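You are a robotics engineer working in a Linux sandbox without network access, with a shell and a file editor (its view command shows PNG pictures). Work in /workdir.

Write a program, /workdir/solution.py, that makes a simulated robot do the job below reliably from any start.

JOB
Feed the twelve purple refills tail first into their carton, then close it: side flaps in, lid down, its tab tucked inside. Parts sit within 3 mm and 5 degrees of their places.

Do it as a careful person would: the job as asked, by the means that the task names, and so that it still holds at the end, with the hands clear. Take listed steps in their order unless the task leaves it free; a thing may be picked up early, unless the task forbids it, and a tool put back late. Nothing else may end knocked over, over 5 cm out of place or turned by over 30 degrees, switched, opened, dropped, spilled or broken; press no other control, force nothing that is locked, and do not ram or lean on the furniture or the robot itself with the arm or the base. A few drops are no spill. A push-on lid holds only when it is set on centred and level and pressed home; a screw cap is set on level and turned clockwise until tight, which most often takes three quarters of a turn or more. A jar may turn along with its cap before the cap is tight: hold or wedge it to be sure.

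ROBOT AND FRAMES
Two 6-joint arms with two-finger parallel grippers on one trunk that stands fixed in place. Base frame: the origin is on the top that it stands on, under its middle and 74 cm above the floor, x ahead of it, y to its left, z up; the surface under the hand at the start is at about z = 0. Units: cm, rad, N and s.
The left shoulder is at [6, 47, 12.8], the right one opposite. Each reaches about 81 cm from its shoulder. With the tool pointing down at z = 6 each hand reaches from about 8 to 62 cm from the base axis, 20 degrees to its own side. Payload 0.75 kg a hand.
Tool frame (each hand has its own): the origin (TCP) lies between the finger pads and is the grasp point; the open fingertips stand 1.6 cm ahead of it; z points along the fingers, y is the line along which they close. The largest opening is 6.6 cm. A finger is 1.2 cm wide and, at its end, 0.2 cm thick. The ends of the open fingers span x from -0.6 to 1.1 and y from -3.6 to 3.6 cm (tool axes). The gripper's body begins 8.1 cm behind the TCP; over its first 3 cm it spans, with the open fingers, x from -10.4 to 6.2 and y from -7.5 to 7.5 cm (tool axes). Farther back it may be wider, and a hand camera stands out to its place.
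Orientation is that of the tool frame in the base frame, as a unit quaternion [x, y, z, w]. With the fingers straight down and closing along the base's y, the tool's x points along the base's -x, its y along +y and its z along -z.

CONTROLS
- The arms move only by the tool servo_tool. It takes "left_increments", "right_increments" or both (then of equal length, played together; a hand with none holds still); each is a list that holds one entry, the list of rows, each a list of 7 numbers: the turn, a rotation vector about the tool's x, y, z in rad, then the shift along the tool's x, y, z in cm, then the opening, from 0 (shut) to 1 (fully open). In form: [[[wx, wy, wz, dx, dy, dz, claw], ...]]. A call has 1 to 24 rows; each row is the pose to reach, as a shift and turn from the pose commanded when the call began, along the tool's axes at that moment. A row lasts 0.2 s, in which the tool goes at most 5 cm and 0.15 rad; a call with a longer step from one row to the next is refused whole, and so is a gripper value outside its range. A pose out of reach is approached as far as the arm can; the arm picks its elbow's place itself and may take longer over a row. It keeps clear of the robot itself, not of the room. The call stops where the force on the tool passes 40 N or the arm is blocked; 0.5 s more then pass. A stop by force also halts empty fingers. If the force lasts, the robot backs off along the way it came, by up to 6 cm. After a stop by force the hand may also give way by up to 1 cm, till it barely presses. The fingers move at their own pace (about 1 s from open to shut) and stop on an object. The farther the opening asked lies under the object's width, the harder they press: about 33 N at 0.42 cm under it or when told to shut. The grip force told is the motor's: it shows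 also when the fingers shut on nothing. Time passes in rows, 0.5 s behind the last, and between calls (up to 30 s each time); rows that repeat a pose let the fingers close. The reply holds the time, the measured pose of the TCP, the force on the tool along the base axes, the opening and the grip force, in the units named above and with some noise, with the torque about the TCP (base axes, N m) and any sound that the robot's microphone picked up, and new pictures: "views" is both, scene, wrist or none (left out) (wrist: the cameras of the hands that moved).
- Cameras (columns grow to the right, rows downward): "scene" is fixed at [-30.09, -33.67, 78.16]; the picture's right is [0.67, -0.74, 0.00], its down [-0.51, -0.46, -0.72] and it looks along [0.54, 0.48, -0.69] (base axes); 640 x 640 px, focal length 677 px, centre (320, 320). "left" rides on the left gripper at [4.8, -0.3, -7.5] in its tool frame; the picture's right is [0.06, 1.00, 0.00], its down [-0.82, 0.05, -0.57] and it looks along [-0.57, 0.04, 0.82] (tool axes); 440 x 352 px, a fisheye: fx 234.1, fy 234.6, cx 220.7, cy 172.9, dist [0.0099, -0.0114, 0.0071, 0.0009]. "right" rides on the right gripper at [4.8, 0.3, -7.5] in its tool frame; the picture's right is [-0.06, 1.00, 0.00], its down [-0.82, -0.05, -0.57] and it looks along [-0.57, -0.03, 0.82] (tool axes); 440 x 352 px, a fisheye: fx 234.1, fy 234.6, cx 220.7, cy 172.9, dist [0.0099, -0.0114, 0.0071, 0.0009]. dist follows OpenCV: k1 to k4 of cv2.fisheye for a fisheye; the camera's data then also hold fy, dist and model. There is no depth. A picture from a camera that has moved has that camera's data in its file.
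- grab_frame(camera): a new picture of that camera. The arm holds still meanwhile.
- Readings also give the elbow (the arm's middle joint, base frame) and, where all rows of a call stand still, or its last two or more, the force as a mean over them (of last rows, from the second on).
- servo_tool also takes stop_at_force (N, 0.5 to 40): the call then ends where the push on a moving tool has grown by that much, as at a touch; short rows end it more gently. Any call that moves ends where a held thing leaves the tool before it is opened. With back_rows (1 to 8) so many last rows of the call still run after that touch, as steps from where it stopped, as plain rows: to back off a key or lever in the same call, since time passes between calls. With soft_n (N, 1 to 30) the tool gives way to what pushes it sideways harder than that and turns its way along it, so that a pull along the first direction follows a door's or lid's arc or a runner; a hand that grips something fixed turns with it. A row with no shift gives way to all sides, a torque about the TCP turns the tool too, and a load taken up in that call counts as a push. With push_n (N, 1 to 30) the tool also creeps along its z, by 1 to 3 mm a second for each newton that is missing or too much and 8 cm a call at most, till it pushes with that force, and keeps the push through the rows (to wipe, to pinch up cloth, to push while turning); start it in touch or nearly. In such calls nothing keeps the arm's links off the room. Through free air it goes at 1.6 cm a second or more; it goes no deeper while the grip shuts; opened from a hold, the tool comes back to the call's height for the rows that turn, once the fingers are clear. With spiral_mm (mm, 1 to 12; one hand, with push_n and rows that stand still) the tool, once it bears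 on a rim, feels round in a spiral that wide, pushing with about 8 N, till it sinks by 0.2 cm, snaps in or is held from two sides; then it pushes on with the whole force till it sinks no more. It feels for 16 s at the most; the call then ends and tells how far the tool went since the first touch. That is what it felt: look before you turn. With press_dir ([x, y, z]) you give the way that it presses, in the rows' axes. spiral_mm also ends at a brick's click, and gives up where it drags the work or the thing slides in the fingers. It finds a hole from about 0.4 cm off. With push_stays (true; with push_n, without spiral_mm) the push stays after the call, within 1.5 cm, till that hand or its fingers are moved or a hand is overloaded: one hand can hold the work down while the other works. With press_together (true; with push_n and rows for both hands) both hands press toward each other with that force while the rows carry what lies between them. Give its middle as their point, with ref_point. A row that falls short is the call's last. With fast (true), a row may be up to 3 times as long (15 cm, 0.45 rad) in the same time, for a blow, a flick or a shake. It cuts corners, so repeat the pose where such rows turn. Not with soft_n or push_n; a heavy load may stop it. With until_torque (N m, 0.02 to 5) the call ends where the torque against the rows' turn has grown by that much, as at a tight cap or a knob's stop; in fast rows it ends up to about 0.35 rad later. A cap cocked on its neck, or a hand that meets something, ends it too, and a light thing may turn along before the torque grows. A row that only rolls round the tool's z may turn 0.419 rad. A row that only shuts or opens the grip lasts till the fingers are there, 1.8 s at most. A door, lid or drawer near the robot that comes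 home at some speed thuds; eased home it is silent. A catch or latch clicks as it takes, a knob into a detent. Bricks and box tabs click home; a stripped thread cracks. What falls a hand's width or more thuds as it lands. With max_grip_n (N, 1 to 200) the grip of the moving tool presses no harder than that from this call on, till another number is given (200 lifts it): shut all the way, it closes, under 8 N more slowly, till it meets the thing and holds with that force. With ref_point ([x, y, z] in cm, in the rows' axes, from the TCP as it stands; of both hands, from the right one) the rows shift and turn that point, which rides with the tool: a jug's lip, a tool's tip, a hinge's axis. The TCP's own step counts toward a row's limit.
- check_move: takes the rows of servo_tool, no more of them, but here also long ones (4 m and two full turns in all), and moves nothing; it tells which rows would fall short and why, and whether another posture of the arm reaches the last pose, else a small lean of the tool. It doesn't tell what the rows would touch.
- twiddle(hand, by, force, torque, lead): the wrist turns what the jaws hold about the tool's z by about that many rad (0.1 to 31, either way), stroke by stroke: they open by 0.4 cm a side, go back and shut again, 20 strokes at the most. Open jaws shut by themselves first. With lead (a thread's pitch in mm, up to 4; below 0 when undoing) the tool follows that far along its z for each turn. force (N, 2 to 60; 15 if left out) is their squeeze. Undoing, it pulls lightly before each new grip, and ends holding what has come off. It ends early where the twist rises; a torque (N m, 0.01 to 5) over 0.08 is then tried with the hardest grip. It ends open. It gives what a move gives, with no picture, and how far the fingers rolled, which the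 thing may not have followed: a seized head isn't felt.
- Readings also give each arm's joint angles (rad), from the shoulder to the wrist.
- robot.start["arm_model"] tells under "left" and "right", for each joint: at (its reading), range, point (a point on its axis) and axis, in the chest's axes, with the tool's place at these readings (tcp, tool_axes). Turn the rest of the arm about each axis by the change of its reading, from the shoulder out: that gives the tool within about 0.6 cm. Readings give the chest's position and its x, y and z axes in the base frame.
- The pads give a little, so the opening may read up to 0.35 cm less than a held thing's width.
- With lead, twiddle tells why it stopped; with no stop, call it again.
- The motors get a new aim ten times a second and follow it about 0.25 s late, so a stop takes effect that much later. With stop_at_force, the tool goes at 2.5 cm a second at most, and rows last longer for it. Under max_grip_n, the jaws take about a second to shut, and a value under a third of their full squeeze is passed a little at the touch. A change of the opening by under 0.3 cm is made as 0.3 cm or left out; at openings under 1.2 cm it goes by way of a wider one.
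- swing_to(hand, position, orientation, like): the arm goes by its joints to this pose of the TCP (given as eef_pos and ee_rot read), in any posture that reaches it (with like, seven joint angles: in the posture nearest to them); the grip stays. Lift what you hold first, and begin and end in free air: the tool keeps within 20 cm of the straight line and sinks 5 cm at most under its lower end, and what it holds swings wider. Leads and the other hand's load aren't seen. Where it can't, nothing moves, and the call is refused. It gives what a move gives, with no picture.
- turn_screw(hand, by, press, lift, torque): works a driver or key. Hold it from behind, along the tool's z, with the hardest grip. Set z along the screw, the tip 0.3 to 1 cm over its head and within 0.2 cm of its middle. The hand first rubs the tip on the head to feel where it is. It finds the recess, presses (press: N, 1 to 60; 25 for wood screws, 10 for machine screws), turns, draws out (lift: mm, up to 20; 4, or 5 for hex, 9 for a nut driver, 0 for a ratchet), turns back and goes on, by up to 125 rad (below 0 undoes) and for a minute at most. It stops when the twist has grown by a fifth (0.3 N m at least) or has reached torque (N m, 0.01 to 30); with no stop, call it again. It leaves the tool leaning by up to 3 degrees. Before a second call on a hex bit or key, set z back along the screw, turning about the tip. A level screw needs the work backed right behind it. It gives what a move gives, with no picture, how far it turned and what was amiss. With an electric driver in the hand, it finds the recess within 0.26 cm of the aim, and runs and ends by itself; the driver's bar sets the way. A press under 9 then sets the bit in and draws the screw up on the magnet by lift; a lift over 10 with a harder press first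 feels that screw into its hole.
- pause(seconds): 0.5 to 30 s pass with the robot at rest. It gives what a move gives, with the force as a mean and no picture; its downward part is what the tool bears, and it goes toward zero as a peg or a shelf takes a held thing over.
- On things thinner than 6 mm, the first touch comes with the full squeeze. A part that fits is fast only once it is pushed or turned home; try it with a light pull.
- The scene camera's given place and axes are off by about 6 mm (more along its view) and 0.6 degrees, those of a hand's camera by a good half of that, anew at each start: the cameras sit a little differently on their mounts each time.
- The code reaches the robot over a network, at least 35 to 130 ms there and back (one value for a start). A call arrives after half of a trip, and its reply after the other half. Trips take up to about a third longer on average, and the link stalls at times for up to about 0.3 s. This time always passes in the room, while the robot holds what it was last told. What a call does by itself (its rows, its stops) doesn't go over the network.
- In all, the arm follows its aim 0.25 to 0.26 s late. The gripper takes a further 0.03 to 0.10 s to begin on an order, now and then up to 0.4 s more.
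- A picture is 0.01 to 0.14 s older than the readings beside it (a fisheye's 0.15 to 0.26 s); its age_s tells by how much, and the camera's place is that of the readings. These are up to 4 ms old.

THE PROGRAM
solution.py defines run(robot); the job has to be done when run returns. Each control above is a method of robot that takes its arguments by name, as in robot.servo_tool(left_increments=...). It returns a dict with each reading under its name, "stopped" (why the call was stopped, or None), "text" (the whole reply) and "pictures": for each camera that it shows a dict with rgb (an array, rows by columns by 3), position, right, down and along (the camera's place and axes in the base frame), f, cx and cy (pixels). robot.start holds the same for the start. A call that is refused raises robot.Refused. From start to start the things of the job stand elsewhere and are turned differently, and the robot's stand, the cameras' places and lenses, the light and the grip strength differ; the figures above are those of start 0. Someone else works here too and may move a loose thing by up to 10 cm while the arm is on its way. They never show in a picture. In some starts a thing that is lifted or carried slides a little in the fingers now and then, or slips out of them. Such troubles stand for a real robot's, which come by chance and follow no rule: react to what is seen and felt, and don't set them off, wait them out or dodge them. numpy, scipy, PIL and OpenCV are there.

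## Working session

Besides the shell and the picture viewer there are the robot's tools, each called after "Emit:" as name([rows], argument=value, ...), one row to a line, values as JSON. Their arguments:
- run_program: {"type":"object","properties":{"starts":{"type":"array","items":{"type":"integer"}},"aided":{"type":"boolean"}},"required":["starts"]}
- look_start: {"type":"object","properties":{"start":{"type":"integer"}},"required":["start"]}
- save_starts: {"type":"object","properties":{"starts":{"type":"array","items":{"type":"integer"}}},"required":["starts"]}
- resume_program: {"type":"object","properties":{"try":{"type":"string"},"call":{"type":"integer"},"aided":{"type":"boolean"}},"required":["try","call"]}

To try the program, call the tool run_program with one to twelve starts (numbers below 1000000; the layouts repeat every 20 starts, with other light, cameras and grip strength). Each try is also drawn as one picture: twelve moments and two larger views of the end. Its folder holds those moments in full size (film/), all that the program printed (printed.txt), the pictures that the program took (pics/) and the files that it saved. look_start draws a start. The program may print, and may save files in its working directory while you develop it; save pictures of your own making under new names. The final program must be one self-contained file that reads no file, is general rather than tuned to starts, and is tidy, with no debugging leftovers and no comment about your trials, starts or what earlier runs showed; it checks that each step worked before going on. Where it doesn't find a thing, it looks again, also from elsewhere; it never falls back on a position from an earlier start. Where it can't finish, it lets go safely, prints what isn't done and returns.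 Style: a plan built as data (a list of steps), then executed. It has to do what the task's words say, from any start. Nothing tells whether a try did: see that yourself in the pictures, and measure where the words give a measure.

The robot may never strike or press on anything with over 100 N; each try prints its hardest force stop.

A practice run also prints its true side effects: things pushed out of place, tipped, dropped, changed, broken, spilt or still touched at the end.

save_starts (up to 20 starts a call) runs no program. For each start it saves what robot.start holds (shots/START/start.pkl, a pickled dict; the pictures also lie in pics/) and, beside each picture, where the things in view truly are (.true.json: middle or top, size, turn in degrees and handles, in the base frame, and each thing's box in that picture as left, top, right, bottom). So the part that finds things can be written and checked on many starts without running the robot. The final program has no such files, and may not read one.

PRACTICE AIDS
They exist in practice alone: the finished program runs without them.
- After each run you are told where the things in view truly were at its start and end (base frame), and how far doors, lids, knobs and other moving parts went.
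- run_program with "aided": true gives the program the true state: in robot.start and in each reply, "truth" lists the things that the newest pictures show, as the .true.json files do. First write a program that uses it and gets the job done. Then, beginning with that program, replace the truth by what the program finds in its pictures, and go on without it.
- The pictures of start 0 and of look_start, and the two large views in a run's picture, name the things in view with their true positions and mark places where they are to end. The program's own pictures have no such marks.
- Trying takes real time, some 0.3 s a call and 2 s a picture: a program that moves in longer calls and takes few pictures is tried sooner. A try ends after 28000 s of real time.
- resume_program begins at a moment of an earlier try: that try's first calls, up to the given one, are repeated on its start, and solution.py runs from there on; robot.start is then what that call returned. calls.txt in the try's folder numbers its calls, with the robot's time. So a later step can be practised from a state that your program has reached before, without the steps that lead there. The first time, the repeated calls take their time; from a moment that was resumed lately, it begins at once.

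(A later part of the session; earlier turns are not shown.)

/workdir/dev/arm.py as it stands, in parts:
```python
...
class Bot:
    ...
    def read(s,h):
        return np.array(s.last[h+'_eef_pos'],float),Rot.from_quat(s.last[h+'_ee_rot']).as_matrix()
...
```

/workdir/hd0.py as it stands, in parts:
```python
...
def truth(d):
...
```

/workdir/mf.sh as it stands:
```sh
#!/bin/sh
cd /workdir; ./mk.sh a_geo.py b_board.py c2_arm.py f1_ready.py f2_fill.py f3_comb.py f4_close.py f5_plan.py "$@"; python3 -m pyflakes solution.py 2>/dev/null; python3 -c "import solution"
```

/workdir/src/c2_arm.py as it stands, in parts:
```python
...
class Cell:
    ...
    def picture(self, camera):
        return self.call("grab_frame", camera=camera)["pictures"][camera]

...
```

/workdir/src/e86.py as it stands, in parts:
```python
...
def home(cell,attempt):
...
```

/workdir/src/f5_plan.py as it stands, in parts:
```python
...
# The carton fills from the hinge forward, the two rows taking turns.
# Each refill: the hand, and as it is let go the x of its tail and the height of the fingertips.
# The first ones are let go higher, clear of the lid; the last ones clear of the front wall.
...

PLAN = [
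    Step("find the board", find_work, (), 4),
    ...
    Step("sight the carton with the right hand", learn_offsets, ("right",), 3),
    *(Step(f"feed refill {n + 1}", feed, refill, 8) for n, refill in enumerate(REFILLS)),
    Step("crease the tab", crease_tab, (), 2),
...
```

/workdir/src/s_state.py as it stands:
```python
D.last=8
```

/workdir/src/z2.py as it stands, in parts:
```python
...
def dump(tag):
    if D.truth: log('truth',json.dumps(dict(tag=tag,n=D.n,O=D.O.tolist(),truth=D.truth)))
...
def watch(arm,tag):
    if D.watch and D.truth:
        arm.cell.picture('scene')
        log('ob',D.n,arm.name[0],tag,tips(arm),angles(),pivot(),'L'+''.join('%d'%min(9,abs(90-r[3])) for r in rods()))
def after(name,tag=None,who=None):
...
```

```bash
cd /workdir; python3 - <<'E'
import re
p='src/f5_plan.py'; s=open(p).read()
a=s.index('# Each refill: the hand'); b=s.index('PLAN = [')
s=s[:a]+'''# Each refill, as it is let go: the x of its tail, the height of the fingertips and its lean toward the hinge.
# The first ones are let go higher, clear of the lid. A leaning one cannot fall across the mouth,
# and its tail swings a little farther back, where it nudges the earlier tails home.
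REFILLS = [(1.1, 21.6, 2.0), (1.0, 21.6, 2.0), (0.88, 21.2, 1.8), (0.63, 20.6, 1.8), (0.27, 20.1, 1.7), (-0.03, 20.1, 1.7),
           (-0.4, 20.1, 1.6), (-0.7, 20.1, 1.6), (-1.08, 20.1, 1.5), (-1.36, 20.1, 1.5), (-1.7, 20.4, 0.5), (-1.9, 20.4, 0)]

'''+s[b:]
s=s.replace('feed, refill, 8) for n, refill in enumerate(REFILLS)','feed, (("left", "right")[n % 2], *refill), 8) for n, refill in enumerate(REFILLS)')
open(p,'w').write(s)
p='src/f3_comb.py'; s=open(p).read()
s=re.sub(r'TAILS = \[.*\]','TAILS = [1.78, 1.48, 1.14, 0.84, 0.48, 0.18, -0.2, -0.5, -0.88, -1.18, -1.58, -1.88]',s,count=1)
open(p,'w').write(s)
p='src/z2.py'; s=open(p).read()
s=s.replace("        arm.cell.picture('scene')\n","        arm.cell.picture('scene'); dump(tag)\n")
open(p,'w').write(s)
E
cat > an3.py <<'E'
import json,sys,glob,numpy as np
np.set_printoptions(precision=2,suppress=True,linewidth=190)
P=np.array([1.63,.98,.33,-.33,-.98,-1.63])
def rods(e):
    O=np.array(e['O'])
    return [(*(np.array(t['centre'])-O)[:2],90-t['tilt'],t['centre'][0]-O[0]+9*abs(np.cos(np.radians(t['tilt'])))*np.cos(np.radians(t['yaw']))) for t in e['truth'] if t['name']=='purple ink refill' and abs(t['centre'][1]-O[1])<4]
def show(e,col=0):
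    R=rods(e); out=''; dev=[]
    for s in (-1,1):
        S=np.array(sorted([r for r in R if r[1]*s>0],key=lambda r:-r[col]))
        out+=' ['+' '.join('%d'%round(10*r[col]) for r in S)+']'
        if len(S)==6: dev+=list(np.hypot(S[:,col]-P,abs(S[:,1])-1.3))
    return out+(' worst %.2f bad %d'%(max(dev),sum(d>0.3 for d in dev)) if len(dev)==12 and col==0 else '')
for d in sorted(sum([glob.glob(f'runs/{a}_start*') for a in sys.argv[1:]],[])):
    try: L=[json.loads(l) for l in open(d+'/truth.txt')]
    except: continue
    pr=[l[:48] for l in open(d+'/printed.txt').read().splitlines()]
    print(d[5:],'|'.join(f'{pr.count(l)}x {l}' if pr.count(l)>1 else l for l in dict.fromkeys(pr) if not l.startswith('Done')))
    for e in L:
        if e['tag']=='feed refill 12': print('   tails',show(e,3))
        if e['tag'].startswith('== stand'): print('   comb ',show(e),'pushes',open(d+'/ob.txt').read().count('  push '))
    k=[i for i,e in enumerate(L) if e['tag'].startswith('== stand')]
    if k:
        full=[e for e in L[k[0]:] if len(rods(e))==12]
        if full: print('   last12',full[-1]['tag'][:14],show(full[-1]))
        seq=[''.join('%d'%min(9,abs(r[2])) for r in sorted(rods(e),reverse=True)) for e in L[k[0]:]]
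        seq=[q for q in seq if q]; print('   leans',' '.join(q for i,q in enumerate(seq) if i==0 or i==len(seq)-1 or sum(map(int,q))-sum(map(int,seq[i-1]))>3))
E
echo "" > src/s_state.py; ./mf.sh z2.py
```

```text
(no output)
```

Emit:
run_program(starts=[1384,6000,6021,6042,6063,6085,6107,6129,6151,6176], aided=true)

```text
start 1384: the program ran to its end; ended at 778 s after 600 calls; force stops 0; side effects: none; picture: runs/149_start1384/film.png
truly, at the start (base frame, cm): purple ink refill middle [14.8, 14.0, 10.3], turned -180.0 degrees; purple ink refill middle [22.8, 14.0, 10.3], turned -180.0 degrees; purple ink refill middle [14.8, 18.5, 10.3], turned -180.0 degrees; purple ink refill middle [22.8, 18.5, 10.3], turned -180.0 degrees; purple ink refill middle [14.8, 23.0, 10.3], turned -180.0 degrees; purple ink refill middle [22.8, 23.0, 10.3], turned -180.0 degrees; purple ink refill middle [14.8, -13.0, 10.3], turned -180.0 degrees; purple ink refill middle [22.8, -13.0, 10.3], turned -180.0 degrees; purple ink refill middle [14.8, -17.5, 10.3], turned -180.0 degrees; purple ink refill middle [22.8, -17.5, 10.3], turned -180.0 degrees; purple ink refill middle [14.8, -22.0, 10.3], turned -180.0 degrees; purple ink refill middle [22.8, -22.0, 10.3], turned -180.0 degrees; purple ink carton tuck tab middle [23.4, 0.5, 24.1], turned to 12.0 degrees (shut 100.0, open 0.0); purple ink carton lid middle [22.0, 0.5, 21.7], turned to 122.0 degrees (shut 0.0, open 150.0); purple ink carton right flap middle [19.0, -2.7, 21.0], turned to 118.0 degrees (shut 0.0, open 140.0); purple ink carton left flap middle [18.9, 3.6, 21.1], turned to 112.0 degrees (shut 0.0, open 140.0)
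truly, at the end (base frame, cm): purple ink carton right flap middle [18.9, -1.1, 20.2], turned to 1.4 degrees (shut 0.0, open 140.0); purple ink carton lid middle [18.9, 0.6, 20.3], turned to 0.0 degrees (shut 0.0, open 150.0); purple ink carton tuck tab middle [16.6, 0.6, 19.7], turned to 83.0 degrees (shut 100.0, open 0.0); purple ink refill carton middle [18.8, 0.6, 10.7], turned -91.0 degrees; refill packing board middle [18.8, 0.5, 3.5], turned -90.0 degrees; refill carton leaflet middle [44.8, 9.9, 13.3], turned -85.0 degrees; practice cloth middle [31.0, -53.8, 1.5], its own corners [[22.3, -47.1, 2.0], [20.3, -60.6, 0.2], [38.8, -59.4, 1.2], [40.8, -49.1, 0.1]], 31% lying open
truly, parts that move: purple ink carton tuck tab turns from 100 (shut) to 0 (open) degrees: 12 at the start, 12 to 100 on the way, 83 at the end; purple ink carton lid turns from 0 (shut) to 150 (open) degrees: 122 at the start, 0 to 123.3 on the way, 0 at the end; purple ink carton right flap turns from 0 (shut) to 140 (open) degrees: 118 at the start, 1.4 to 118.1 on the way, 1.4 at the end; purple ink carton left flap turns from 0 (shut) to 140 (open) degrees: 112 at the start, 0.8 to 114.7 on the way, 1.4 at the end
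feed refill 12: the refill's tail has caught at the mouth
Done: twelve refills are in the carton, and it is closed.
lef1 lid0 rig1 tuc83

start 6000: the program ran to its end; ended at 845 s after 682 calls; force stops 0; side effects: none; picture: runs/149_start6000/film.png
truly, at the start (base frame, cm): purple ink refill middle [14.8, 14.0, 10.3], turned -180.0 degrees; purple ink refill middle [22.8, 14.0, 10.3], turned -180.0 degrees; purple ink refill middle [14.8, 18.5, 10.3], turned -180.0 degrees; purple ink refill middle [22.8, 18.5, 10.3], turned -180.0 degrees; purple ink refill middle [14.8, 23.0, 10.3], turned -180.0 degrees; purple ink refill middle [22.8, 23.0, 10.3], turned -180.0 degrees; purple ink refill middle [14.8, -13.0, 10.3], turned -180.0 degrees; purple ink refill middle [22.8, -13.0, 10.3], turned -180.0 degrees; purple ink refill middle [14.8, -17.5, 10.3], turned -180.0 degrees; purple ink refill middle [22.8, -17.5, 10.3], turned -180.0 degrees; purple ink refill middle [14.8, -22.0, 10.3], turned -180.0 degrees; purple ink refill middle [22.8, -22.0, 10.3], turned -180.0 degrees; purple ink carton tuck tab middle [23.4, 0.5, 24.1], turned to 12.0 degrees (shut 100.0, open 0.0); purple ink carton right flap middle [19.0, -2.7, 21.0], turned to 118.0 degrees (shut 0.0, open 140.0); purple ink carton lid middle [22.0, 0.5, 21.7], turned to 122.0 degrees (shut 0.0, open 150.0); purple ink carton left flap middle [18.9, 3.6, 21.1], turned to 112.0 degrees (shut 0.0, open 140.0)
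truly, at the end (base frame, cm): purple ink carton right flap middle [18.9, -1.1, 20.2], turned to 1.4 degrees (shut 0.0, open 140.0); purple ink carton lid middle [18.9, 0.6, 20.3], turned to 0.0 degrees (shut 0.0, open 150.0); purple ink carton tuck tab middle [16.6, 0.6, 19.7], turned to 83.0 degrees (shut 100.0, open 0.0); purple ink refill carton middle [18.8, 0.6, 10.7], turned -91.0 degrees; refill packing board middle [18.8, 0.5, 3.5], turned -90.0 degrees; refill carton leaflet middle [47.6, -5.2, 13.3], turned -104.0 degrees; practice cloth middle [31.0, -53.8, 1.5], its own corners [[22.3, -47.1, 2.0], [20.3, -60.6, 0.2], [38.8, -59.4, 1.2], [40.8, -49.1, 0.1]], 31% lying open
truly, parts that move: purple ink carton tuck tab turns from 100 (shut) to 0 (open) degrees: 12 at the start, 12 to 100 on the way, 83 at the end; purple ink carton right flap turns from 0 (shut) to 140 (open) degrees: 118 at the start, 1.4 to 118.1 on the way, 1.4 at the end; purple ink carton lid turns from 0 (shut) to 150 (open) degrees: 122 at the start, 0 to 125.3 on the way, 0 at the end; purple ink carton left flap turns from 0 (shut) to 140 (open) degrees: 112 at the start, 1.4 to 112.1 on the way, 1.4 at the end
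feed refill 12: the refill's tail has caught at the mouth
feed refill 12: the refill's tail has caught at the mouth
feed refill 12: the refill's tail has caught at the mouth
feed refill 12: the refill's tail has caught at the mouth
feed refill 12: the refill's tail has caught at the mouth
Done: twelve refills are in the carton, and it is closed.
lef1 lid0 rig1 tuc83

start 6021: the program ran to its end; ended at 915 s after 727 calls; force stops 0; side effects: none; picture: runs/149_start6021/film.png
truly, at the start (base frame, cm): purple ink refill middle [14.8, 14.0, 10.3], turned 180.0 degrees; purple ink refill middle [22.8, 14.0, 10.3], turned 180.0 degrees; purple ink refill middle [14.8, 18.5, 10.3], turned 180.0 degrees; purple ink refill middle [22.8, 18.5, 10.3], turned 180.0 degrees; purple ink refill middle [14.8, 23.0, 10.3], turned 180.0 degrees; purple ink refill middle [22.8, 23.0, 10.3], turned 180.0 degrees; purple ink refill middle [14.8, -13.0, 10.3], turned 180.0 degrees; purple ink refill middle [22.8, -13.0, 10.3], turned 180.0 degrees; purple ink refill middle [14.8, -17.5, 10.3], turned 180.0 degrees; purple ink refill middle [22.8, -17.5, 10.3], turned 180.0 degrees; purple ink refill middle [14.8, -22.0, 10.3], turned 180.0 degrees; purple ink refill middle [22.8, -22.0, 10.3], turned 180.0 degrees; purple ink carton tuck tab middle [23.4, 0.5, 24.1], turned to 12.0 degrees (shut 100.0, open 0.0); purple ink carton right flap middle [19.0, -2.7, 21.0], turned to 118.0 degrees (shut 0.0, open 140.0); purple ink carton lid middle [22.0, 0.5, 21.7], turned to 122.0 degrees (shut 0.0, open 150.0); purple ink carton left flap middle [19.0, 3.6, 21.1], turned to 112.0 degrees (shut 0.0, open 140.0)
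truly, at the end (base frame, cm): purple ink carton right flap middle [18.9, -1.1, 20.2], turned to 1.4 degrees (shut 0.0, open 140.0); purple ink carton left flap middle [19.0, 2.2, 20.2], turned to 1.4 degrees (shut 0.0, open 140.0); purple ink carton lid middle [18.9, 0.5, 20.3], turned to 0.0 degrees (shut 0.0, open 150.0); purple ink carton tuck tab middle [16.7, 0.6, 19.7], turned to 83.0 degrees (shut 100.0, open 0.0); purple ink refill carton middle [18.8, 0.5, 10.7], turned -91.0 degrees; refill packing board middle [18.8, 0.5, 3.5], turned -90.0 degrees; refill carton leaflet middle [42.3, -3.3, 13.3], turned -80.0 degrees; practice cloth middle [31.0, -53.8, 1.5], its own corners [[22.3, -47.1, 2.0], [20.2, -60.6, 0.2], [38.8, -59.4, 1.2], [40.8, -49.1, 0.1]], 31% lying open
truly, parts that move: purple ink carton tuck tab turns from 100 (shut) to 0 (open) degrees: 12 at the start, 12 to 100 on the way, 83 at the end; purple ink carton right flap turns from 0 (shut) to 140 (open) degrees: 118 at the start, 1.4 to 118.1 on the way, 1.4 at the end; purple ink carton lid turns from 0 (shut) to 150 (open) degrees: 122 at the start, -0 to 125.5 on the way, 0 at the end; purple ink carton left flap turns from 0 (shut) to 140 (open) degrees: 112 at the start, 1.4 to 112.1 on the way, 1.4 at the end
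tuck in the tab: the lid does not stay down, so its tab is not home
tuck in the tab: the lid does not stay down, so its tab is not home
Done: twelve refills are in the carton, and it is closed.
lef1 lid0 rig1 tuc83

start 6042: the program ran to its end; ended at 777 s after 575 calls; force stops 0; side effects: none; picture: runs/149_start6042/film.png
truly, at the start (base frame, cm): purple ink refill middle [14.8, 14.0, 10.3], turned -180.0 degrees; purple ink refill middle [22.8, 14.0, 10.3], turned -180.0 degrees; purple ink refill middle [14.8, 18.5, 10.3], turned -180.0 degrees; purple ink refill middle [22.8, 18.5, 10.3], turned -180.0 degrees; purple ink refill middle [14.8, 23.0, 10.3], turned -180.0 degrees; purple ink refill middle [22.8, 23.0, 10.3], turned -180.0 degrees; purple ink refill middle [14.8, -13.0, 10.3], turned -180.0 degrees; purple ink refill middle [22.8, -13.0, 10.3], turned -180.0 degrees; purple ink refill middle [14.8, -17.5, 10.3], turned -180.0 degrees; purple ink refill middle [22.8, -17.5, 10.3], turned -180.0 degrees; purple ink refill middle [14.8, -22.0, 10.3], turned -180.0 degrees; purple ink refill middle [22.8, -22.0, 10.3], turned -180.0 degrees; purple ink carton tuck tab middle [23.4, 0.5, 24.1], turned to 12.0 degrees (shut 100.0, open 0.0); purple ink carton right flap middle [19.0, -2.7, 21.0], turned to 118.0 degrees (shut 0.0, open 140.0); purple ink carton left flap middle [18.9, 3.6, 21.1], turned to 112.0 degrees (shut 0.0, open 140.0); purple ink carton lid middle [22.0, 0.5, 21.7], turned to 122.0 degrees (shut 0.0, open 150.0)
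truly, at the end (base frame, cm): purple ink carton right flap middle [18.9, -1.1, 20.2], turned to 1.4 degrees (shut 0.0, open 140.0); purple ink carton lid middle [18.9, 0.6, 20.3], turned to 0.0 degrees (shut 0.0, open 150.0); purple ink carton tuck tab middle [16.7, 0.6, 19.7], turned to 83.0 degrees (shut 100.0, open 0.0); purple ink refill carton middle [18.8, 0.6, 10.7], turned -91.0 degrees; refill packing board middle [18.8, 0.5, 3.5], turned -90.0 degrees; refill carton leaflet middle [45.5, 10.9, 13.3], turned -95.0 degrees; practice cloth middle [31.0, -53.8, 1.5], its own corners [[22.3, -47.1, 2.0], [20.3, -60.6, 0.2], [38.8, -59.4, 1.2], [40.8, -49.1, 0.1]], 31% lying open
truly, parts that move: purple ink carton tuck tab turns from 100 (shut) to 0 (open) degrees: 12 at the start, 12 to 100 on the way, 83 at the end; purple ink carton right flap turns from 0 (shut) to 140 (open) degrees: 118 at the start, 1.4 to 118.1 on the way, 1.4 at the end; purple ink carton left flap turns from 0 (shut) to 140 (open) degrees: 112 at the start, 0.7 to 112.1 on the way, 1.4 at the end; purple ink carton lid turns from 0 (shut) to 150 (open) degrees: 122 at the start, -0 to 123.3 on the way, 0 at the end
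Done: twelve refills are in the carton, and it is closed.
lef1 lid0 rig1 tuc83

start 6063: the program ran to its end; ended at 725 s after 569 calls; force stops 0; side effects: none; picture: runs/149_start6063/film.png
truly, at the start (base frame, cm): purple ink refill middle [14.8, 14.0, 10.3], turned -180.0 degrees; purple ink refill middle [22.8, 14.0, 10.3], turned -180.0 degrees; purple ink refill middle [14.8, 18.5, 10.3], turned -180.0 degrees; purple ink refill middle [22.8, 18.5, 10.3], turned -180.0 degrees; purple ink refill middle [14.8, 23.0, 10.3], turned -180.0 degrees; purple ink refill middle [22.8, 23.0, 10.3], turned -180.0 degrees; purple ink refill middle [14.8, -13.0, 10.3], turned -180.0 degrees; purple ink refill middle [22.8, -13.0, 10.3], turned -180.0 degrees; purple ink refill middle [14.8, -17.5, 10.3], turned -180.0 degrees; purple ink refill middle [22.8, -17.5, 10.3], turned -180.0 degrees; purple ink refill middle [14.8, -22.0, 10.3], turned -180.0 degrees; purple ink refill middle [22.8, -22.0, 10.3], turned -180.0 degrees; purple ink carton tuck tab middle [23.4, 0.5, 24.1], turned to 12.0 degrees (shut 100.0, open 0.0); purple ink carton right flap middle [19.0, -2.7, 21.0], turned to 118.0 degrees (shut 0.0, open 140.0); purple ink carton lid middle [22.0, 0.5, 21.7], turned to 122.0 degrees (shut 0.0, open 150.0); purple ink carton left flap middle [18.9, 3.6, 21.1], turned to 112.0 degrees (shut 0.0, open 140.0)
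truly, at the end (base frame, cm): purple ink carton right flap middle [18.9, -1.1, 20.2], turned to 1.4 degrees (shut 0.0, open 140.0); purple ink carton lid middle [18.9, 0.6, 20.3], turned to 0.0 degrees (shut 0.0, open 150.0); purple ink carton tuck tab middle [16.7, 0.6, 19.7], turned to 83.0 degrees (shut 100.0, open 0.0); purple ink refill carton middle [18.8, 0.6, 10.7], turned -91.0 degrees; refill packing board middle [18.8, 0.5, 3.5], turned -90.0 degrees; refill carton leaflet middle [45.6, -6.7, 13.3], turned -87.0 degrees; practice cloth middle [31.0, -53.8, 1.5], its own corners [[22.3, -47.1, 2.0], [20.3, -60.6, 0.2], [38.8, -59.4, 1.2], [40.8, -49.1, 0.1]], 31% lying open
truly, parts that move: purple ink carton tuck tab turns from 100 (shut) to 0 (open) degrees: 12 at the start, 12 to 97.7 on the way, 83 at the end; purple ink carton right flap turns from 0 (shut) to 140 (open) degrees: 118 at the start, 1.4 to 118.1 on the way, 1.4 at the end; purple ink carton lid turns from 0 (shut) to 150 (open) degrees: 122 at the start, -0 to 126.2 on the way, 0 at the end; purple ink carton left flap turns from 0 (shut) to 140 (open) degrees: 112 at the start, 1.4 to 118 on the way, 1.4 at the end
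feed refill 12: the refill's tail has caught at the mouth
Done: twelve refills are in the carton, and it is closed.
lef1 lid0 rig1 tuc83

start 6085: the program ran to its end; ended at 897 s after 716 calls; force stops 0; side effects: none; picture: runs/149_start6085/film.png
truly, at the start (base frame, cm): purple ink refill middle [14.8, 14.0, 10.3], turned -180.0 degrees; purple ink refill middle [22.8, 14.0, 10.3], turned -180.0 degrees; purple ink refill middle [14.8, 18.5, 10.3], turned -180.0 degrees; purple ink refill middle [22.8, 18.5, 10.3], turned -180.0 degrees; purple ink refill middle [14.8, 23.0, 10.3], turned -180.0 degrees; purple ink refill middle [22.8, 23.0, 10.3], turned -180.0 degrees; purple ink refill middle [14.8, -13.0, 10.3], turned -180.0 degrees; purple ink refill middle [22.8, -13.0, 10.3], turned -180.0 degrees; purple ink refill middle [14.8, -17.5, 10.3], turned -180.0 degrees; purple ink refill middle [22.8, -17.5, 10.3], turned -180.0 degrees; purple ink refill middle [14.8, -22.0, 10.3], turned -180.0 degrees; purple ink refill middle [22.8, -22.0, 10.3], turned -180.0 degrees; purple ink carton tuck tab middle [23.4, 0.5, 24.1], turned to 12.0 degrees (shut 100.0, open 0.0); purple ink carton lid middle [22.0, 0.5, 21.7], turned to 122.0 degrees (shut 0.0, open 150.0); purple ink carton left flap middle [18.9, 3.6, 21.1], turned to 112.0 degrees (shut 0.0, open 140.0); purple ink carton right flap middle [19.0, -2.7, 21.0], turned to 118.0 degrees (shut 0.0, open 140.0)
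truly, at the end (base frame, cm): purple ink carton right flap middle [18.9, -1.1, 20.2], turned to 1.4 degrees (shut 0.0, open 140.0); purple ink carton left flap middle [19.0, 2.2, 20.2], turned to 1.4 degrees (shut 0.0, open 140.0); purple ink carton lid middle [18.9, 0.5, 20.3], turned to 0.0 degrees (shut 0.0, open 150.0); purple ink carton tuck tab middle [16.7, 0.6, 19.7], turned to 83.0 degrees (shut 100.0, open 0.0); purple ink refill carton middle [18.8, 0.5, 10.7], turned -91.0 degrees; refill packing board middle [18.8, 0.5, 3.5], turned -90.0 degrees; refill carton leaflet middle [41.4, -0.7, 13.3], turned -94.0 degrees; practice cloth middle [31.0, -53.8, 1.5], its own corners [[22.3, -47.1, 2.0], [20.3, -60.6, 0.2], [38.8, -59.4, 1.2], [40.8, -49.1, 0.1]], 31% lying open
truly, parts that move: purple ink carton tuck tab turns from 100 (shut) to 0 (open) degrees: 12 at the start, 12 to 100 on the way, 83 at the end; purple ink carton lid turns from 0 (shut) to 150 (open) degrees: 122 at the start, -0 to 124.6 on the way, 0 at the end; purple ink carton left flap turns from 0 (shut) to 140 (open) degrees: 112 at the start, -0 to 112.1 on the way, 1.4 at the end; purple ink carton right flap turns from 0 (shut) to 140 (open) degrees: 118 at the start, 1.4 to 118.1 on the way, 1.4 at the end
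tuck in the tab: the lid does not stay down, so its tab is not home
tuck in the tab: the lid does not stay down, so its tab is not home
Done: twelve refills are in the carton, and it is closed.
lid0 rig1 tuc83

start 6107: the program ran to its end; ended at 834 s after 619 calls; force stops 0; side effects: none; picture: runs/149_start6107/film.png
truly, at the start (base frame, cm): purple ink refill middle [14.8, 9.0, 10.3], turned -180.0 degrees; purple ink refill middle [22.8, 9.0, 10.3], turned -180.0 degrees; purple ink refill middle [14.8, 13.5, 10.3], turned -180.0 degrees; purple ink refill middle [22.8, 13.5, 10.3], turned -180.0 degrees; purple ink refill middle [14.8, 18.0, 10.3], turned -180.0 degrees; purple ink refill middle [22.8, 18.0, 10.3], turned -180.0 degrees; purple ink refill middle [14.8, -18.0, 10.3], turned -180.0 degrees; purple ink refill middle [22.8, -18.0, 10.3], turned -180.0 degrees; purple ink refill middle [14.8, -22.5, 10.3], turned -180.0 degrees; purple ink refill middle [22.8, -22.5, 10.3], turned -180.0 degrees; purple ink refill middle [14.8, -27.0, 10.3], turned -180.0 degrees; purple ink refill middle [22.8, -27.0, 10.3], turned -180.0 degrees; purple ink carton tuck tab middle [23.4, -4.5, 24.1], turned to 12.0 degrees (shut 100.0, open 0.0); purple ink carton right flap middle [19.0, -7.7, 21.0], turned to 118.0 degrees (shut 0.0, open 140.0); purple ink carton lid middle [22.1, -4.5, 21.7], turned to 122.0 degrees (shut 0.0, open 150.0); purple ink carton left flap middle [19.0, -1.4, 21.1], turned to 112.0 degrees (shut 0.0, open 140.0)
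truly, at the end (base frame, cm): purple ink carton right flap middle [18.9, -6.1, 20.2], turned to 1.4 degrees (shut 0.0, open 140.0); purple ink carton lid middle [18.9, -4.5, 20.3], turned to 0.0 degrees (shut 0.0, open 150.0); purple ink carton tuck tab middle [16.6, -4.4, 19.7], turned to 83.0 degrees (shut 100.0, open 0.0); purple ink refill carton middle [18.8, -4.4, 10.7], turned -91.0 degrees; refill packing board middle [18.8, -4.5, 3.5], turned -90.0 degrees; refill carton leaflet middle [46.9, -1.4, 13.3], turned -94.0 degrees; practice cloth middle [31.0, -58.8, 1.5], its own corners [[22.3, -52.1, 2.0], [20.3, -65.6, 0.2], [38.8, -64.4, 1.2], [40.8, -54.1, 0.1]], 31% lying open
truly, parts that move: purple ink carton tuck tab turns from 100 (shut) to 0 (open) degrees: 12 at the start, 12 to 99.1 on the way, 83 at the end; purple ink carton right flap turns from 0 (shut) to 140 (open) degrees: 118 at the start, 1.4 to 118.1 on the way, 1.4 at the end; purple ink carton lid turns from 0 (shut) to 150 (open) degrees: 122 at the start, -0 to 127.5 on the way, 0 at the end; purple ink carton left flap turns from 0 (shut) to 140 (open) degrees: 112 at the start, 0.5 to 116.9 on the way, 1.4 at the end
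Done: twelve refills are in the carton, and it is closed.
lef1 lid0 rig1 tuc83

start 6129: the program ran to its end; ended at 810 s after 617 calls; force stops 0; side effects: none; picture: runs/149_start6129/film.png
truly, at the start (base frame, cm): purple ink refill middle [14.8, 14.0, 10.3], turned 180.0 degrees; purple ink refill middle [22.8, 14.0, 10.3], turned 180.0 degrees; purple ink refill middle [14.8, 18.5, 10.3], turned 180.0 degrees; purple ink refill middle [22.8, 18.5, 10.3], turned 180.0 degrees; purple ink refill middle [14.8, 23.0, 10.3], turned 180.0 degrees; purple ink refill middle [22.8, 23.0, 10.3], turned 180.0 degrees; purple ink refill middle [14.8, -13.0, 10.3], turned 180.0 degrees; purple ink refill middle [22.8, -13.0, 10.3], turned 180.0 degrees; purple ink refill middle [14.8, -17.5, 10.3], turned 180.0 degrees; purple ink refill middle [22.8, -17.5, 10.3], turned 180.0 degrees; purple ink refill middle [14.8, -22.0, 10.3], turned 180.0 degrees; purple ink refill middle [22.8, -22.0, 10.3], turned 180.0 degrees; purple ink carton tuck tab middle [23.4, 0.5, 24.1], turned to 12.0 degrees (shut 100.0, open 0.0); purple ink carton lid middle [22.0, 0.5, 21.7], turned to 122.0 degrees (shut 0.0, open 150.0); purple ink carton right flap middle [19.0, -2.7, 21.0], turned to 118.0 degrees (shut 0.0, open 140.0); purple ink carton left flap middle [19.0, 3.6, 21.1], turned to 112.0 degrees (shut 0.0, open 140.0)
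truly, at the end (base frame, cm): purple ink carton right flap middle [18.9, -1.1, 20.2], turned to 1.4 degrees (shut 0.0, open 140.0); purple ink carton left flap middle [19.0, 2.2, 20.2], turned to 1.4 degrees (shut 0.0, open 140.0); purple ink carton lid middle [18.9, 0.5, 20.3], turned to 0.0 degrees (shut 0.0, open 150.0); purple ink carton tuck tab middle [16.7, 0.6, 19.7], turned to 83.0 degrees (shut 100.0, open 0.0); purple ink refill carton middle [18.8, 0.5, 10.7], turned -91.0 degrees; refill packing board middle [18.8, 0.5, 3.5], turned -90.0 degrees; refill carton leaflet middle [48.2, -6.7, 13.3], turned -87.0 degrees; practice cloth middle [31.0, -53.8, 1.5], its own corners [[22.3, -47.1, 2.0], [20.2, -60.6, 0.2], [38.8, -59.4, 1.2], [40.8, -49.1, 0.1]], 31% lying open
truly, parts that move: purple ink carton tuck tab turns from 100 (shut) to 0 (open) degrees: 12 at the start, 12 to 100 on the way, 83 at the end; purple ink carton lid turns from 0 (shut) to 150 (open) degrees: 122 at the start, 0 to 124.5 on the way, 0 at the end; purple ink carton right flap turns from 0 (shut) to 140 (open) degrees: 118 at the start, 1.4 to 118.1 on the way, 1.4 at the end; purple ink carton left flap turns from 0 (shut) to 140 (open) degrees: 112 at the start, 1.4 to 113.2 on the way, 1.4 at the end
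feed refill 12: the refill's tail has caught at the mouth
feed refill 12: the refill's tail has caught at the mouth
feed refill 12: the refill's tail has caught at the mouth
Done: twelve refills are in the carton, and it is closed.
lef1 lid0 rig1 tuc83

start 6151: the program ran to its end; ended at 750 s after 583 calls; force stops 0; side effects: none; picture: runs/149_start6151/film.png
truly, at the start (base frame, cm): purple ink refill middle [14.8, 14.0, 10.3], turned -180.0 degrees; purple ink refill middle [22.8, 14.0, 10.3], turned -180.0 degrees; purple ink refill middle [14.8, 18.5, 10.3], turned -180.0 degrees; purple ink refill middle [22.8, 18.5, 10.3], turned -180.0 degrees; purple ink refill middle [14.8, 23.0, 10.3], turned -180.0 degrees; purple ink refill middle [22.8, 23.0, 10.3], turned -180.0 degrees; purple ink refill middle [14.8, -13.0, 10.3], turned -180.0 degrees; purple ink refill middle [22.8, -13.0, 10.3], turned -180.0 degrees; purple ink refill middle [14.8, -17.5, 10.3], turned -180.0 degrees; purple ink refill middle [22.8, -17.5, 10.3], turned -180.0 degrees; purple ink refill middle [14.8, -22.0, 10.3], turned -180.0 degrees; purple ink refill middle [22.8, -22.0, 10.3], turned -180.0 degrees; purple ink carton tuck tab middle [23.4, 0.5, 24.1], turned to 12.0 degrees (shut 100.0, open 0.0); purple ink carton left flap middle [18.9, 3.6, 21.1], turned to 112.0 degrees (shut 0.0, open 140.0); purple ink carton lid middle [22.0, 0.5, 21.7], turned to 122.0 degrees (shut 0.0, open 150.0); purple ink carton right flap middle [19.0, -2.7, 21.0], turned to 118.0 degrees (shut 0.0, open 140.0)
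truly, at the end (base frame, cm): purple ink carton right flap middle [18.9, -1.1, 20.2], turned to 1.4 degrees (shut 0.0, open 140.0); purple ink carton lid middle [18.9, 0.6, 20.3], turned to 0.0 degrees (shut 0.0, open 150.0); purple ink carton tuck tab middle [16.7, 0.6, 19.7], turned to 83.0 degrees (shut 100.0, open 0.0); purple ink refill carton middle [18.8, 0.6, 10.7], turned -91.0 degrees; refill packing board middle [18.8, 0.5, 3.5], turned -90.0 degrees; refill carton leaflet middle [47.4, -2.5, 13.3], turned -83.0 degrees; practice cloth middle [31.0, -53.8, 1.5], its own corners [[22.3, -47.1, 2.0], [20.3, -60.6, 0.2], [38.8, -59.4, 1.2], [40.8, -49.1, 0.1]], 31% lying open
truly, parts that move: purple ink carton tuck tab turns from 100 (shut) to 0 (open) degrees: 12 at the start, 12 to 100 on the way, 83 at the end; purple ink carton left flap turns from 0 (shut) to 140 (open) degrees: 112 at the start, 0.3 to 115.1 on the way, 1.4 at the end; purple ink carton lid turns from 0 (shut) to 150 (open) degrees: 122 at the start, -0 to 124.5 on the way, 0 at the end; purple ink carton right flap turns from 0 (shut) to 140 (open) degrees: 118 at the start, 1.4 to 118.1 on the way, 1.4 at the end
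feed refill 12: the refill's tail has caught at the mouth
Done: twelve refills are in the carton, and it is closed.
lef1 lid0 rig1 tuc83

start 6176: the program ran to its end; ended at 1064 s after 836 calls; force stops 0; side effects: none; picture: runs/149_start6176/film.png
truly, at the start (base frame, cm): purple ink refill middle [14.8, 19.0, 10.3], turned 180.0 degrees; purple ink refill middle [22.8, 19.0, 10.3], turned 180.0 degrees; purple ink refill middle [14.8, 23.5, 10.3], turned 180.0 degrees; purple ink refill middle [22.8, 23.5, 10.3], turned 180.0 degrees; purple ink refill middle [14.8, 28.0, 10.3], turned 180.0 degrees; purple ink refill middle [22.8, 28.0, 10.3], turned 180.0 degrees; purple ink refill middle [14.8, -8.0, 10.3], turned 180.0 degrees; purple ink refill middle [22.8, -8.0, 10.3], turned 180.0 degrees; purple ink refill middle [14.8, -12.5, 10.3], turned 180.0 degrees; purple ink refill middle [22.8, -12.5, 10.3], turned 180.0 degrees; purple ink refill middle [14.8, -17.0, 10.3], turned 180.0 degrees; purple ink refill middle [22.8, -17.0, 10.3], turned 180.0 degrees; purple ink carton tuck tab middle [23.4, 5.5, 24.1], turned to 12.0 degrees (shut 100.0, open 0.0); purple ink carton left flap middle [19.0, 8.6, 21.1], turned to 112.0 degrees (shut 0.0, open 140.0); purple ink carton lid middle [22.0, 5.5, 21.7], turned to 122.0 degrees (shut 0.0, open 150.0); purple ink carton right flap middle [19.0, 2.3, 21.0], turned to 118.0 degrees (shut 0.0, open 140.0)
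truly, at the end (base frame, cm): purple ink refill middle [17.8, 6.7, 10.5], turned 174.0 degrees; purple ink carton tuck tab middle [17.1, 5.6, 23.0], turned to 21.1 degrees (shut 100.0, open 0.0); purple ink carton left flap middle [19.0, 7.2, 20.3], turned to 9.0 degrees (shut 0.0, open 140.0); purple ink carton lid middle [19.5, 5.6, 21.5], turned to 37.7 degrees (shut 0.0, open 150.0); purple ink carton right flap middle [19.0, 3.9, 20.3], turned to 9.0 degrees (shut 0.0, open 140.0); purple ink refill carton middle [18.8, 5.6, 10.7], turned -90.0 degrees; refill packing board middle [18.8, 5.5, 3.5], turned -90.0 degrees; refill carton leaflet middle [44.9, 9.9, 13.3], turned -89.0 degrees
truly, parts that move: purple ink carton tuck tab turns from 100 (shut) to 0 (open) degrees: 12 at the start, 12 to 21.1 on the way, 21.1 at the end; purple ink carton left flap turns from 0 (shut) to 140 (open) degrees: 112 at the start, 1.3 to 112.1 on the way, 9 at the end; purple ink carton lid turns from 0 (shut) to 150 (open) degrees: 122 at the start, -0 to 130.6 on the way, 37.7 at the end; purple ink carton right flap turns from 0 (shut) to 140 (open) degrees: 118 at the start, 1.4 to 118.4 on the way, 9 at the end
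feed refill 12: the refill's tail has caught at the mouth
tuck in the tab: the lid does not stay down, so its tab is not home
tuck in the tab: the lid does not stay down, so its tab is not home
tuck in the tab: the lid does not stay down, so its tab is not home
tuck in the tab: the lid does not stay down, so its tab is not home
tuck in the tab: the lid does not stay down, so its tab is not home
Not done: tuck in the tab; clear the hands
lef9 lid38 rig9 tuc21
```

```bash
cd /workdir; python3 an3.py 149; for s in 6176; do echo == $s; sed -n '/== crease/p;/== bring the/,$p' runs/149_start$s/ob.txt | sed 's/F\[ */[/; s/  */ /g; s/ L.*//' | cut -c1-110 | head -12; grep crease runs/149_start$s/locate.txt | cut -c1-130; done; grep -h "== crease" runs/149*/ob.txt | sed 's/.*lef/lef/' | cut -c1-30 | tr '\n' '|'
```

```text
149_start1384 feed refill 12: the refill's tail has caught at |lef1 lid0 rig1 tuc83
   tails  [15 8 2 -5 -10 -16] [12 5 -1 -8 -14 -19]
   comb   [19 9 3 -4 -11 -17] [16 7 0 -7 -13 -18] worst 0.37 bad 4 pushes 3
   last12 glide  [18 9 2 -4 -11 -17] [15 6 -1 -8 -14 -19] worst 0.47 bad 5
   leans 220000000000 000000
149_start6000 5x feed refill 12: the refill's tail has caught at |lef1 lid0 rig1 tuc83
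   tails  [8 2 -3 -10 -15] [13 6 0 -7 -12 -19]
   comb   [18 9 3 -3 -11 -16] [17 7 0 -9 -14 -21] worst 0.93 bad 4 pushes 7
   last12 fingers  [16 9 3 -4 -9 -16] [13 6 0 -7 -13 -21] worst 0.93 bad 6
   leans 220000021100 345666
149_start6021 2x tuck in the tab: the lid does not stay down, so |lef1 lid0 rig1 tuc83
   tails  [16 10 1 -5 -10 -17] [13 7 -1 -7 -14 -20]
   comb   [19 13 2 -4 -11 -17] [17 6 0 -7 -13 -20] worst 0.43 bad 6 pushes 4
   last12 glide  [8 2 -3 -9 -14 -19] [6 0 -5 -10 -15 -21] worst 1.05 bad 11
   leans 122100000000 011433222110 655443322110 543322110 65543322110 5322110
149_start6042 lef1 lid0 rig1 tuc83
   tails  [15 8 3 -3 -11 -17] [13 6 0 -6 -13 -19]
   comb   [19 9 3 -4 -10 -16] [17 7 0 -6 -12 -19] worst 0.33 bad 1 pushes 3
   last12 == fold in the  [19 10 3 -3 -10 -16] [17 7 0 -6 -12 -19] worst 0.33 bad 1
   leans 220000000000 4332211100 5443322211 455667
149_start6063 feed refill 12: the refill's tail has caught at |lef1 lid0 rig1 tuc83
   tails  [9 2 -5 -10 -16] [13 6 0 -7 -13 -20]
   comb   [19 9 2 -4 -11 -17] [17 6 0 -7 -13 -19] worst 0.38 bad 5 pushes 3
   last12 == fold in the  [19 9 2 -4 -10 -17] [17 6 0 -7 -13 -19] worst 0.38 bad 5
   leans 220000000000 1111111110 345666 345666
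149_start6085 2x tuck in the tab: the lid does not stay down, so |lid0 rig1 tuc83
   tails  [16 10 3 -3 -10 -15] [13 6 1 -5 -12 -18]
   comb   [19 11 4 -3 -9 -15] [17 8 1 -6 -12 -18] worst 0.27 bad 0 pushes 5
   last12 glide  [8 3 -3 -8 -13 -18] [5 0 -5 -10 -15 -20] worst 1.13 bad 11
   leans 120000000000 665544332221 54332211
149_start6107 lef1 lid0 rig1 tuc83
   tails  [16 10 3 -3 -10 -16] [13 6 0 -7 -12 -19]
   comb   [19 13 4 -3 -9 -15] [18 8 1 -5 -12 -18] worst 0.32 bad 1 pushes 5
   last12 slide_off  [13 3 -2 -7 -12 -17] [11 0 -5 -10 -15 -20] worst 0.98 bad 10
   leans 122000000000 215444332221 4322211
149_start6129 3x feed refill 12: the refill's tail has caught at |lef1 lid0 rig1 tuc83
   tails  [17 10 3 -3 -10] [13 6 0 -7 -13 -17 -21]
   comb   [19 10 3 -3 -11] [17 7 1 -6 -12 -17 -21] pushes 4
   last12 == fold in the  [19 10 3 -3 -11] [16 7 0 -6 -12 -17 -21]
   leans 120000000000 345555 345555
149_start6151 feed refill 12: the refill's tail has caught at |lef1 lid0 rig1 tuc83
   tails  [17 11 4 -2 -9 -15] [15 7 1 -7 -13 -19]
   comb   [19 11 4 -3 -9 -16] [18 9 2 -5 -12 -19] worst 0.34 bad 1 pushes 4
   last12 == fold in the  [19 11 5 -2 -9 -15] [18 9 2 -5 -12 -19] worst 0.34 bad 1
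   leans 110000000000 100000
149_start6176 feed refill 12: the refill's tail has caught at |5x tuck in the tab: the lid does not stay down, so |Not done: tuck in the tab; clear the hands|lef9 lid38 rig9 tuc21
   tails  [15 8 2 -6 -11 -17] [13 6 0 -8 -14 -20]
   comb   [18 11 2 -4 -11 -18] [16 6 0 -8 -14 -20] worst 0.47 bad 5 pushes 3
   last12 == fold in the  [18 13 2 -4 -11 -18] [16 6 0 -8 -14 -20] worst 0.47 bad 6
   leans 221000000000 345666 67 67
== 6176
473 r == crease the tab [-3.55 -12.63 6.74] w6.56 lef112 lid131 rig118 tuc12 c-1+1
580 r == bring the lid down [0.82 -1.17 2.29] w1.30 lef9 lid38 rig9 tuc14 c-1+1
582 r fingers [0.7 -1.23 1.89] w2.06 lef7 lid32 rig7 tuc14 c-1+1
584 r fingers [0.45 -1.29 1.41] w3.17 lef5 lid23 rig5 tuc14 c-1+1
597 l fingers [-2.39 -0.11 0.54] w5.60 lef2 lid2 rig2 tuc15 c-1+1
599 l fingers [-2.1 -0.09 0.46] w4.94 lef1 lid-0 rig1 tuc15 c-1+1
601 r fingers [0.29 -1.37 0.92] w3.94 lef1 lid-0 rig1 tuc15 c-1+1
603 r fingers [0.07 -1.38 0.72] w4.54 lef1 lid-0 rig1 tuc15 c-1+1
605 r fingers [0. -1.44 0.73] w5.26 lef1 lid-0 rig1 tuc15 c-1+1
610 l leave_tab [-3.31 2.93 5.1 ] w6.60 lef1 lid-0 rig1 tuc15 c-1+1
614 r press_home [0.58 -1.25 1.92] w2.96 lef7 lid32 rig7 tuc15 c-1+1
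618 TOP 36.7 False False lef9 lid38 rig9 tuc15 c-1+0
[451] l crease the tab  [ 0.08  9.99 27.51] jump [-0.01  0.06 -0.  ] [0.1 0.  0. ]
[453] r crease the tab  [  0.11 -10.26  27.7 ] jump [-0.04 -0.   -0.01] [ 0.   0.1 -0. ]
[455] l crease the tab  [ 2.08  4.23 25.64] jump [-0.33 -0.39 -0.15] [-0.4  0.  -1.5]
[461] r crease the tab  [ 6.48 -1.27 27.86] jump [-0.09 -0.47 -0.15] [-0.6 -0.1  0.3]
lef115 lid119 rig118 tuc53 c-0|lef112 lid123 rig118 tuc51 c-0|lef112 lid122 rig118 tuc49 c-1|lef112 lid122 rig118 tuc51 c-1|lef118 lid115 rig118 tuc43 c-0|lef112 lid119 rig118 tuc52 c-1|lef117 lid120 rig118 tuc53 c-0|lef113 lid119 rig118 tuc52 c-1|lef115 lid119 rig118 tuc51 c-1|lef112 lid131 rig118 tuc12 c-1|
```

```bash
cd /workdir; cat > an4.py <<'E'
import sys,glob,re
for d in sorted(sum([glob.glob(f'runs/{a}_start*') for a in sys.argv[1:]],[])):
    L=open(d+'/ob.txt').read().splitlines(); k=[i for i,l in enumerate(L) if '== stand' in l]
    out=[]; prev=None
    for l in L[k[0] if k else 0:]:
        m=re.search(r'^\d+ (\w) (.*?) F\[.*lid(-?\d+).* (c\S+) L(\d*)',l)
        if not m: continue
        tag=m[1]+m[2].replace('== ','=').replace('fold in the ','').replace('fingers','f').replace('glide','g').replace('slide_off','so')[:5]
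        s=m[5]; top=max(s[2:] or '0')
        out.append(f'{tag}{m[3]}{m[4][1:]}'+(f'({s})' if s and top!=prev else '')); prev=top if s else prev
        if 'press' in l: break
    print(d[14:],' '.join(out))
E
python3 an4.py 149
```

```text
1384 r=stan121-1+0(220000000000) r=righ121-1+0 l=left121-1-3 lg103-1+0 lg74-1+0 rf74-1-3 lg54-1-2 lg42-2+0 rso40-2+0 lso41-1+0 r=brin41-1+0 rf38-1+0 rf29-1+0 lf30-1+0 lf30-1+0 rf22-1+0 rf13-1+0 rf7-1+0 lleave7-1+0 rpress0-1+0
6000 r=stan125-1+0(220000021100) r=righ125-1+0(220000011100) l=left124-1-3 lg100-1+0(000000000000) lg70-1+0 rf70-1+0 lg59-1+0 lg39-2+0 rso39-2+0 lso39-1+0 r=brin39-1+0 rf35-1+0 rf30-1+0 lf31-1+0 lf31-1+0 rf20-1+0 rf12-1+0 rf8-1+0 lleave7-1+0 rpress0-1+0(345666)
6021 r=stan126-1+0(122100000000) r=righ125-1+0 l=left125-1-3 lg104-2-1(011433222110) lg72-2-1(655443322110) rf70-1+0(55443322110) lg57-1+0 lg46-1+0 rso42-1+0 lso45-2+1 r=brin45-2+0 rf36-1+0(543322110) rf28-1+0 lf30-1+0(3322110) lf30-1+0 rf23-1+0 rf16-1+0 rf16-1+0 lleave16-1+0 rpress35-1+0(543322110)
6042 r=stan123-1+0(220000000000) r=righ122-1+0 l=left122-1-2 lg102-1-1 lg73-1-1 rf73-1+0(2111000000) lg58-1+0 lg42-2+0(4332211100) rso41-2+0(5443322211) lso42-1+1(43322211) r=brin42-1+1 rf38-1+0 rf28-1+0 lf26-1+0(322111) lf26-1+0 rf20-1+0 rf12-0+0 rf8-1+0 lleave8-1+0 rpress0-0+0(455667)
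6063 r=stan124-1+0(220000000000) r=righ123-1+0 l=left123-1+0 lg99-1+0 lg73-1+0 rf72-1+0 lg56-1+0 lg39-2+1 rso39-2+1(1111111110) lso43-1+1(0000000000) r=brin43-1+1 rf38-1+1 rf30-1+1 lf32-1+0(345666) lf33-1+0 rf23-1+0 rf16-1+0 rf8-1+0 lleave7-1+0 rpress0-1+0
6085 r=stan124-1+0(120000000000) r=righ124-1+0 l=left124-1-2 lg101-1-1(665544332221) lg74-1+0 rf73-1+0 lg59-1-1 lg39-1+0(6544332221) rso40-2+0 lso43-1+2 r=brin43-1+2 rf34-1+0 rf32-1+0 lf33-1+0(54332211) lf33-1+0 rf18-0+0 rf11-0+0 rf8-0-1 lleave8-0+0 rpress8-0+0
6107 r=stan125-0+0(122000000000) r=righ125-0-1 l=left124-0-1 lg100-0-1(215444332221) lg69-0-1 rf69-1-3 lg58-0-3 lg36-0+0 rso35-1+0 lso40-1+2 r=brin40-1+2 rf34-1+0(65444332211) rf23-1+0(65544332211) lf24-1+0(4432211) lf24-1+0 rf15-1+0 rf8-1+0 rf1-1+0(4322211) lleave1-1+0 rpress0-1+0
6129 r=stan124-1-1(120000000000) r=righ124-1-1 l=left124-1+0 lg100-1+0 lg73-1+0 rf73-1+0(21100000000) lg59-1+0 lg40-1+0 rso40-1+0 lso40-1+1(0000000000) r=brin40-1+1 rf37-1+0 rf28-1+0 lf30-1+0 lf29-0+0(345555) rf21-0+0 rf12-0-1 rf2-0-1 lleave1-1-1 rpress0-0+0
6151 r=stan122-1+0(110000000000) r=righ122-0+0 l=left122-1-3 lg101-1+0 lg77-1+0 rf77-1+0 lg57-1+0 lg41-1+0 rso40-1+0 lso38-1+1 r=brin38-1+1 rf38-1+1 rf30-1+0 lf30-1+1 lf30-1+1 rf21-1+0 rf16-0+0 rf7-1+0 lleave4-1+0 rpress0-1+0
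6176 r=stan125-1+1(221000000000) r=righ125-1+1(223000000000) l=left125-1-4(23000000000) lg100-1-3 lg72-1-3 rf71-1-3 lg58-1+0 lg42-2+1 rso42-1+0 lso38-1+1 r=brin38-1+1 rf32-1+1 rf23-1+1 lf2-1+1 lf-0-1+1 rf-0-1+1 rf-0-1+1 rf-0-1+1 lleave-0-1+1 rpress32-1+1(345666)
```

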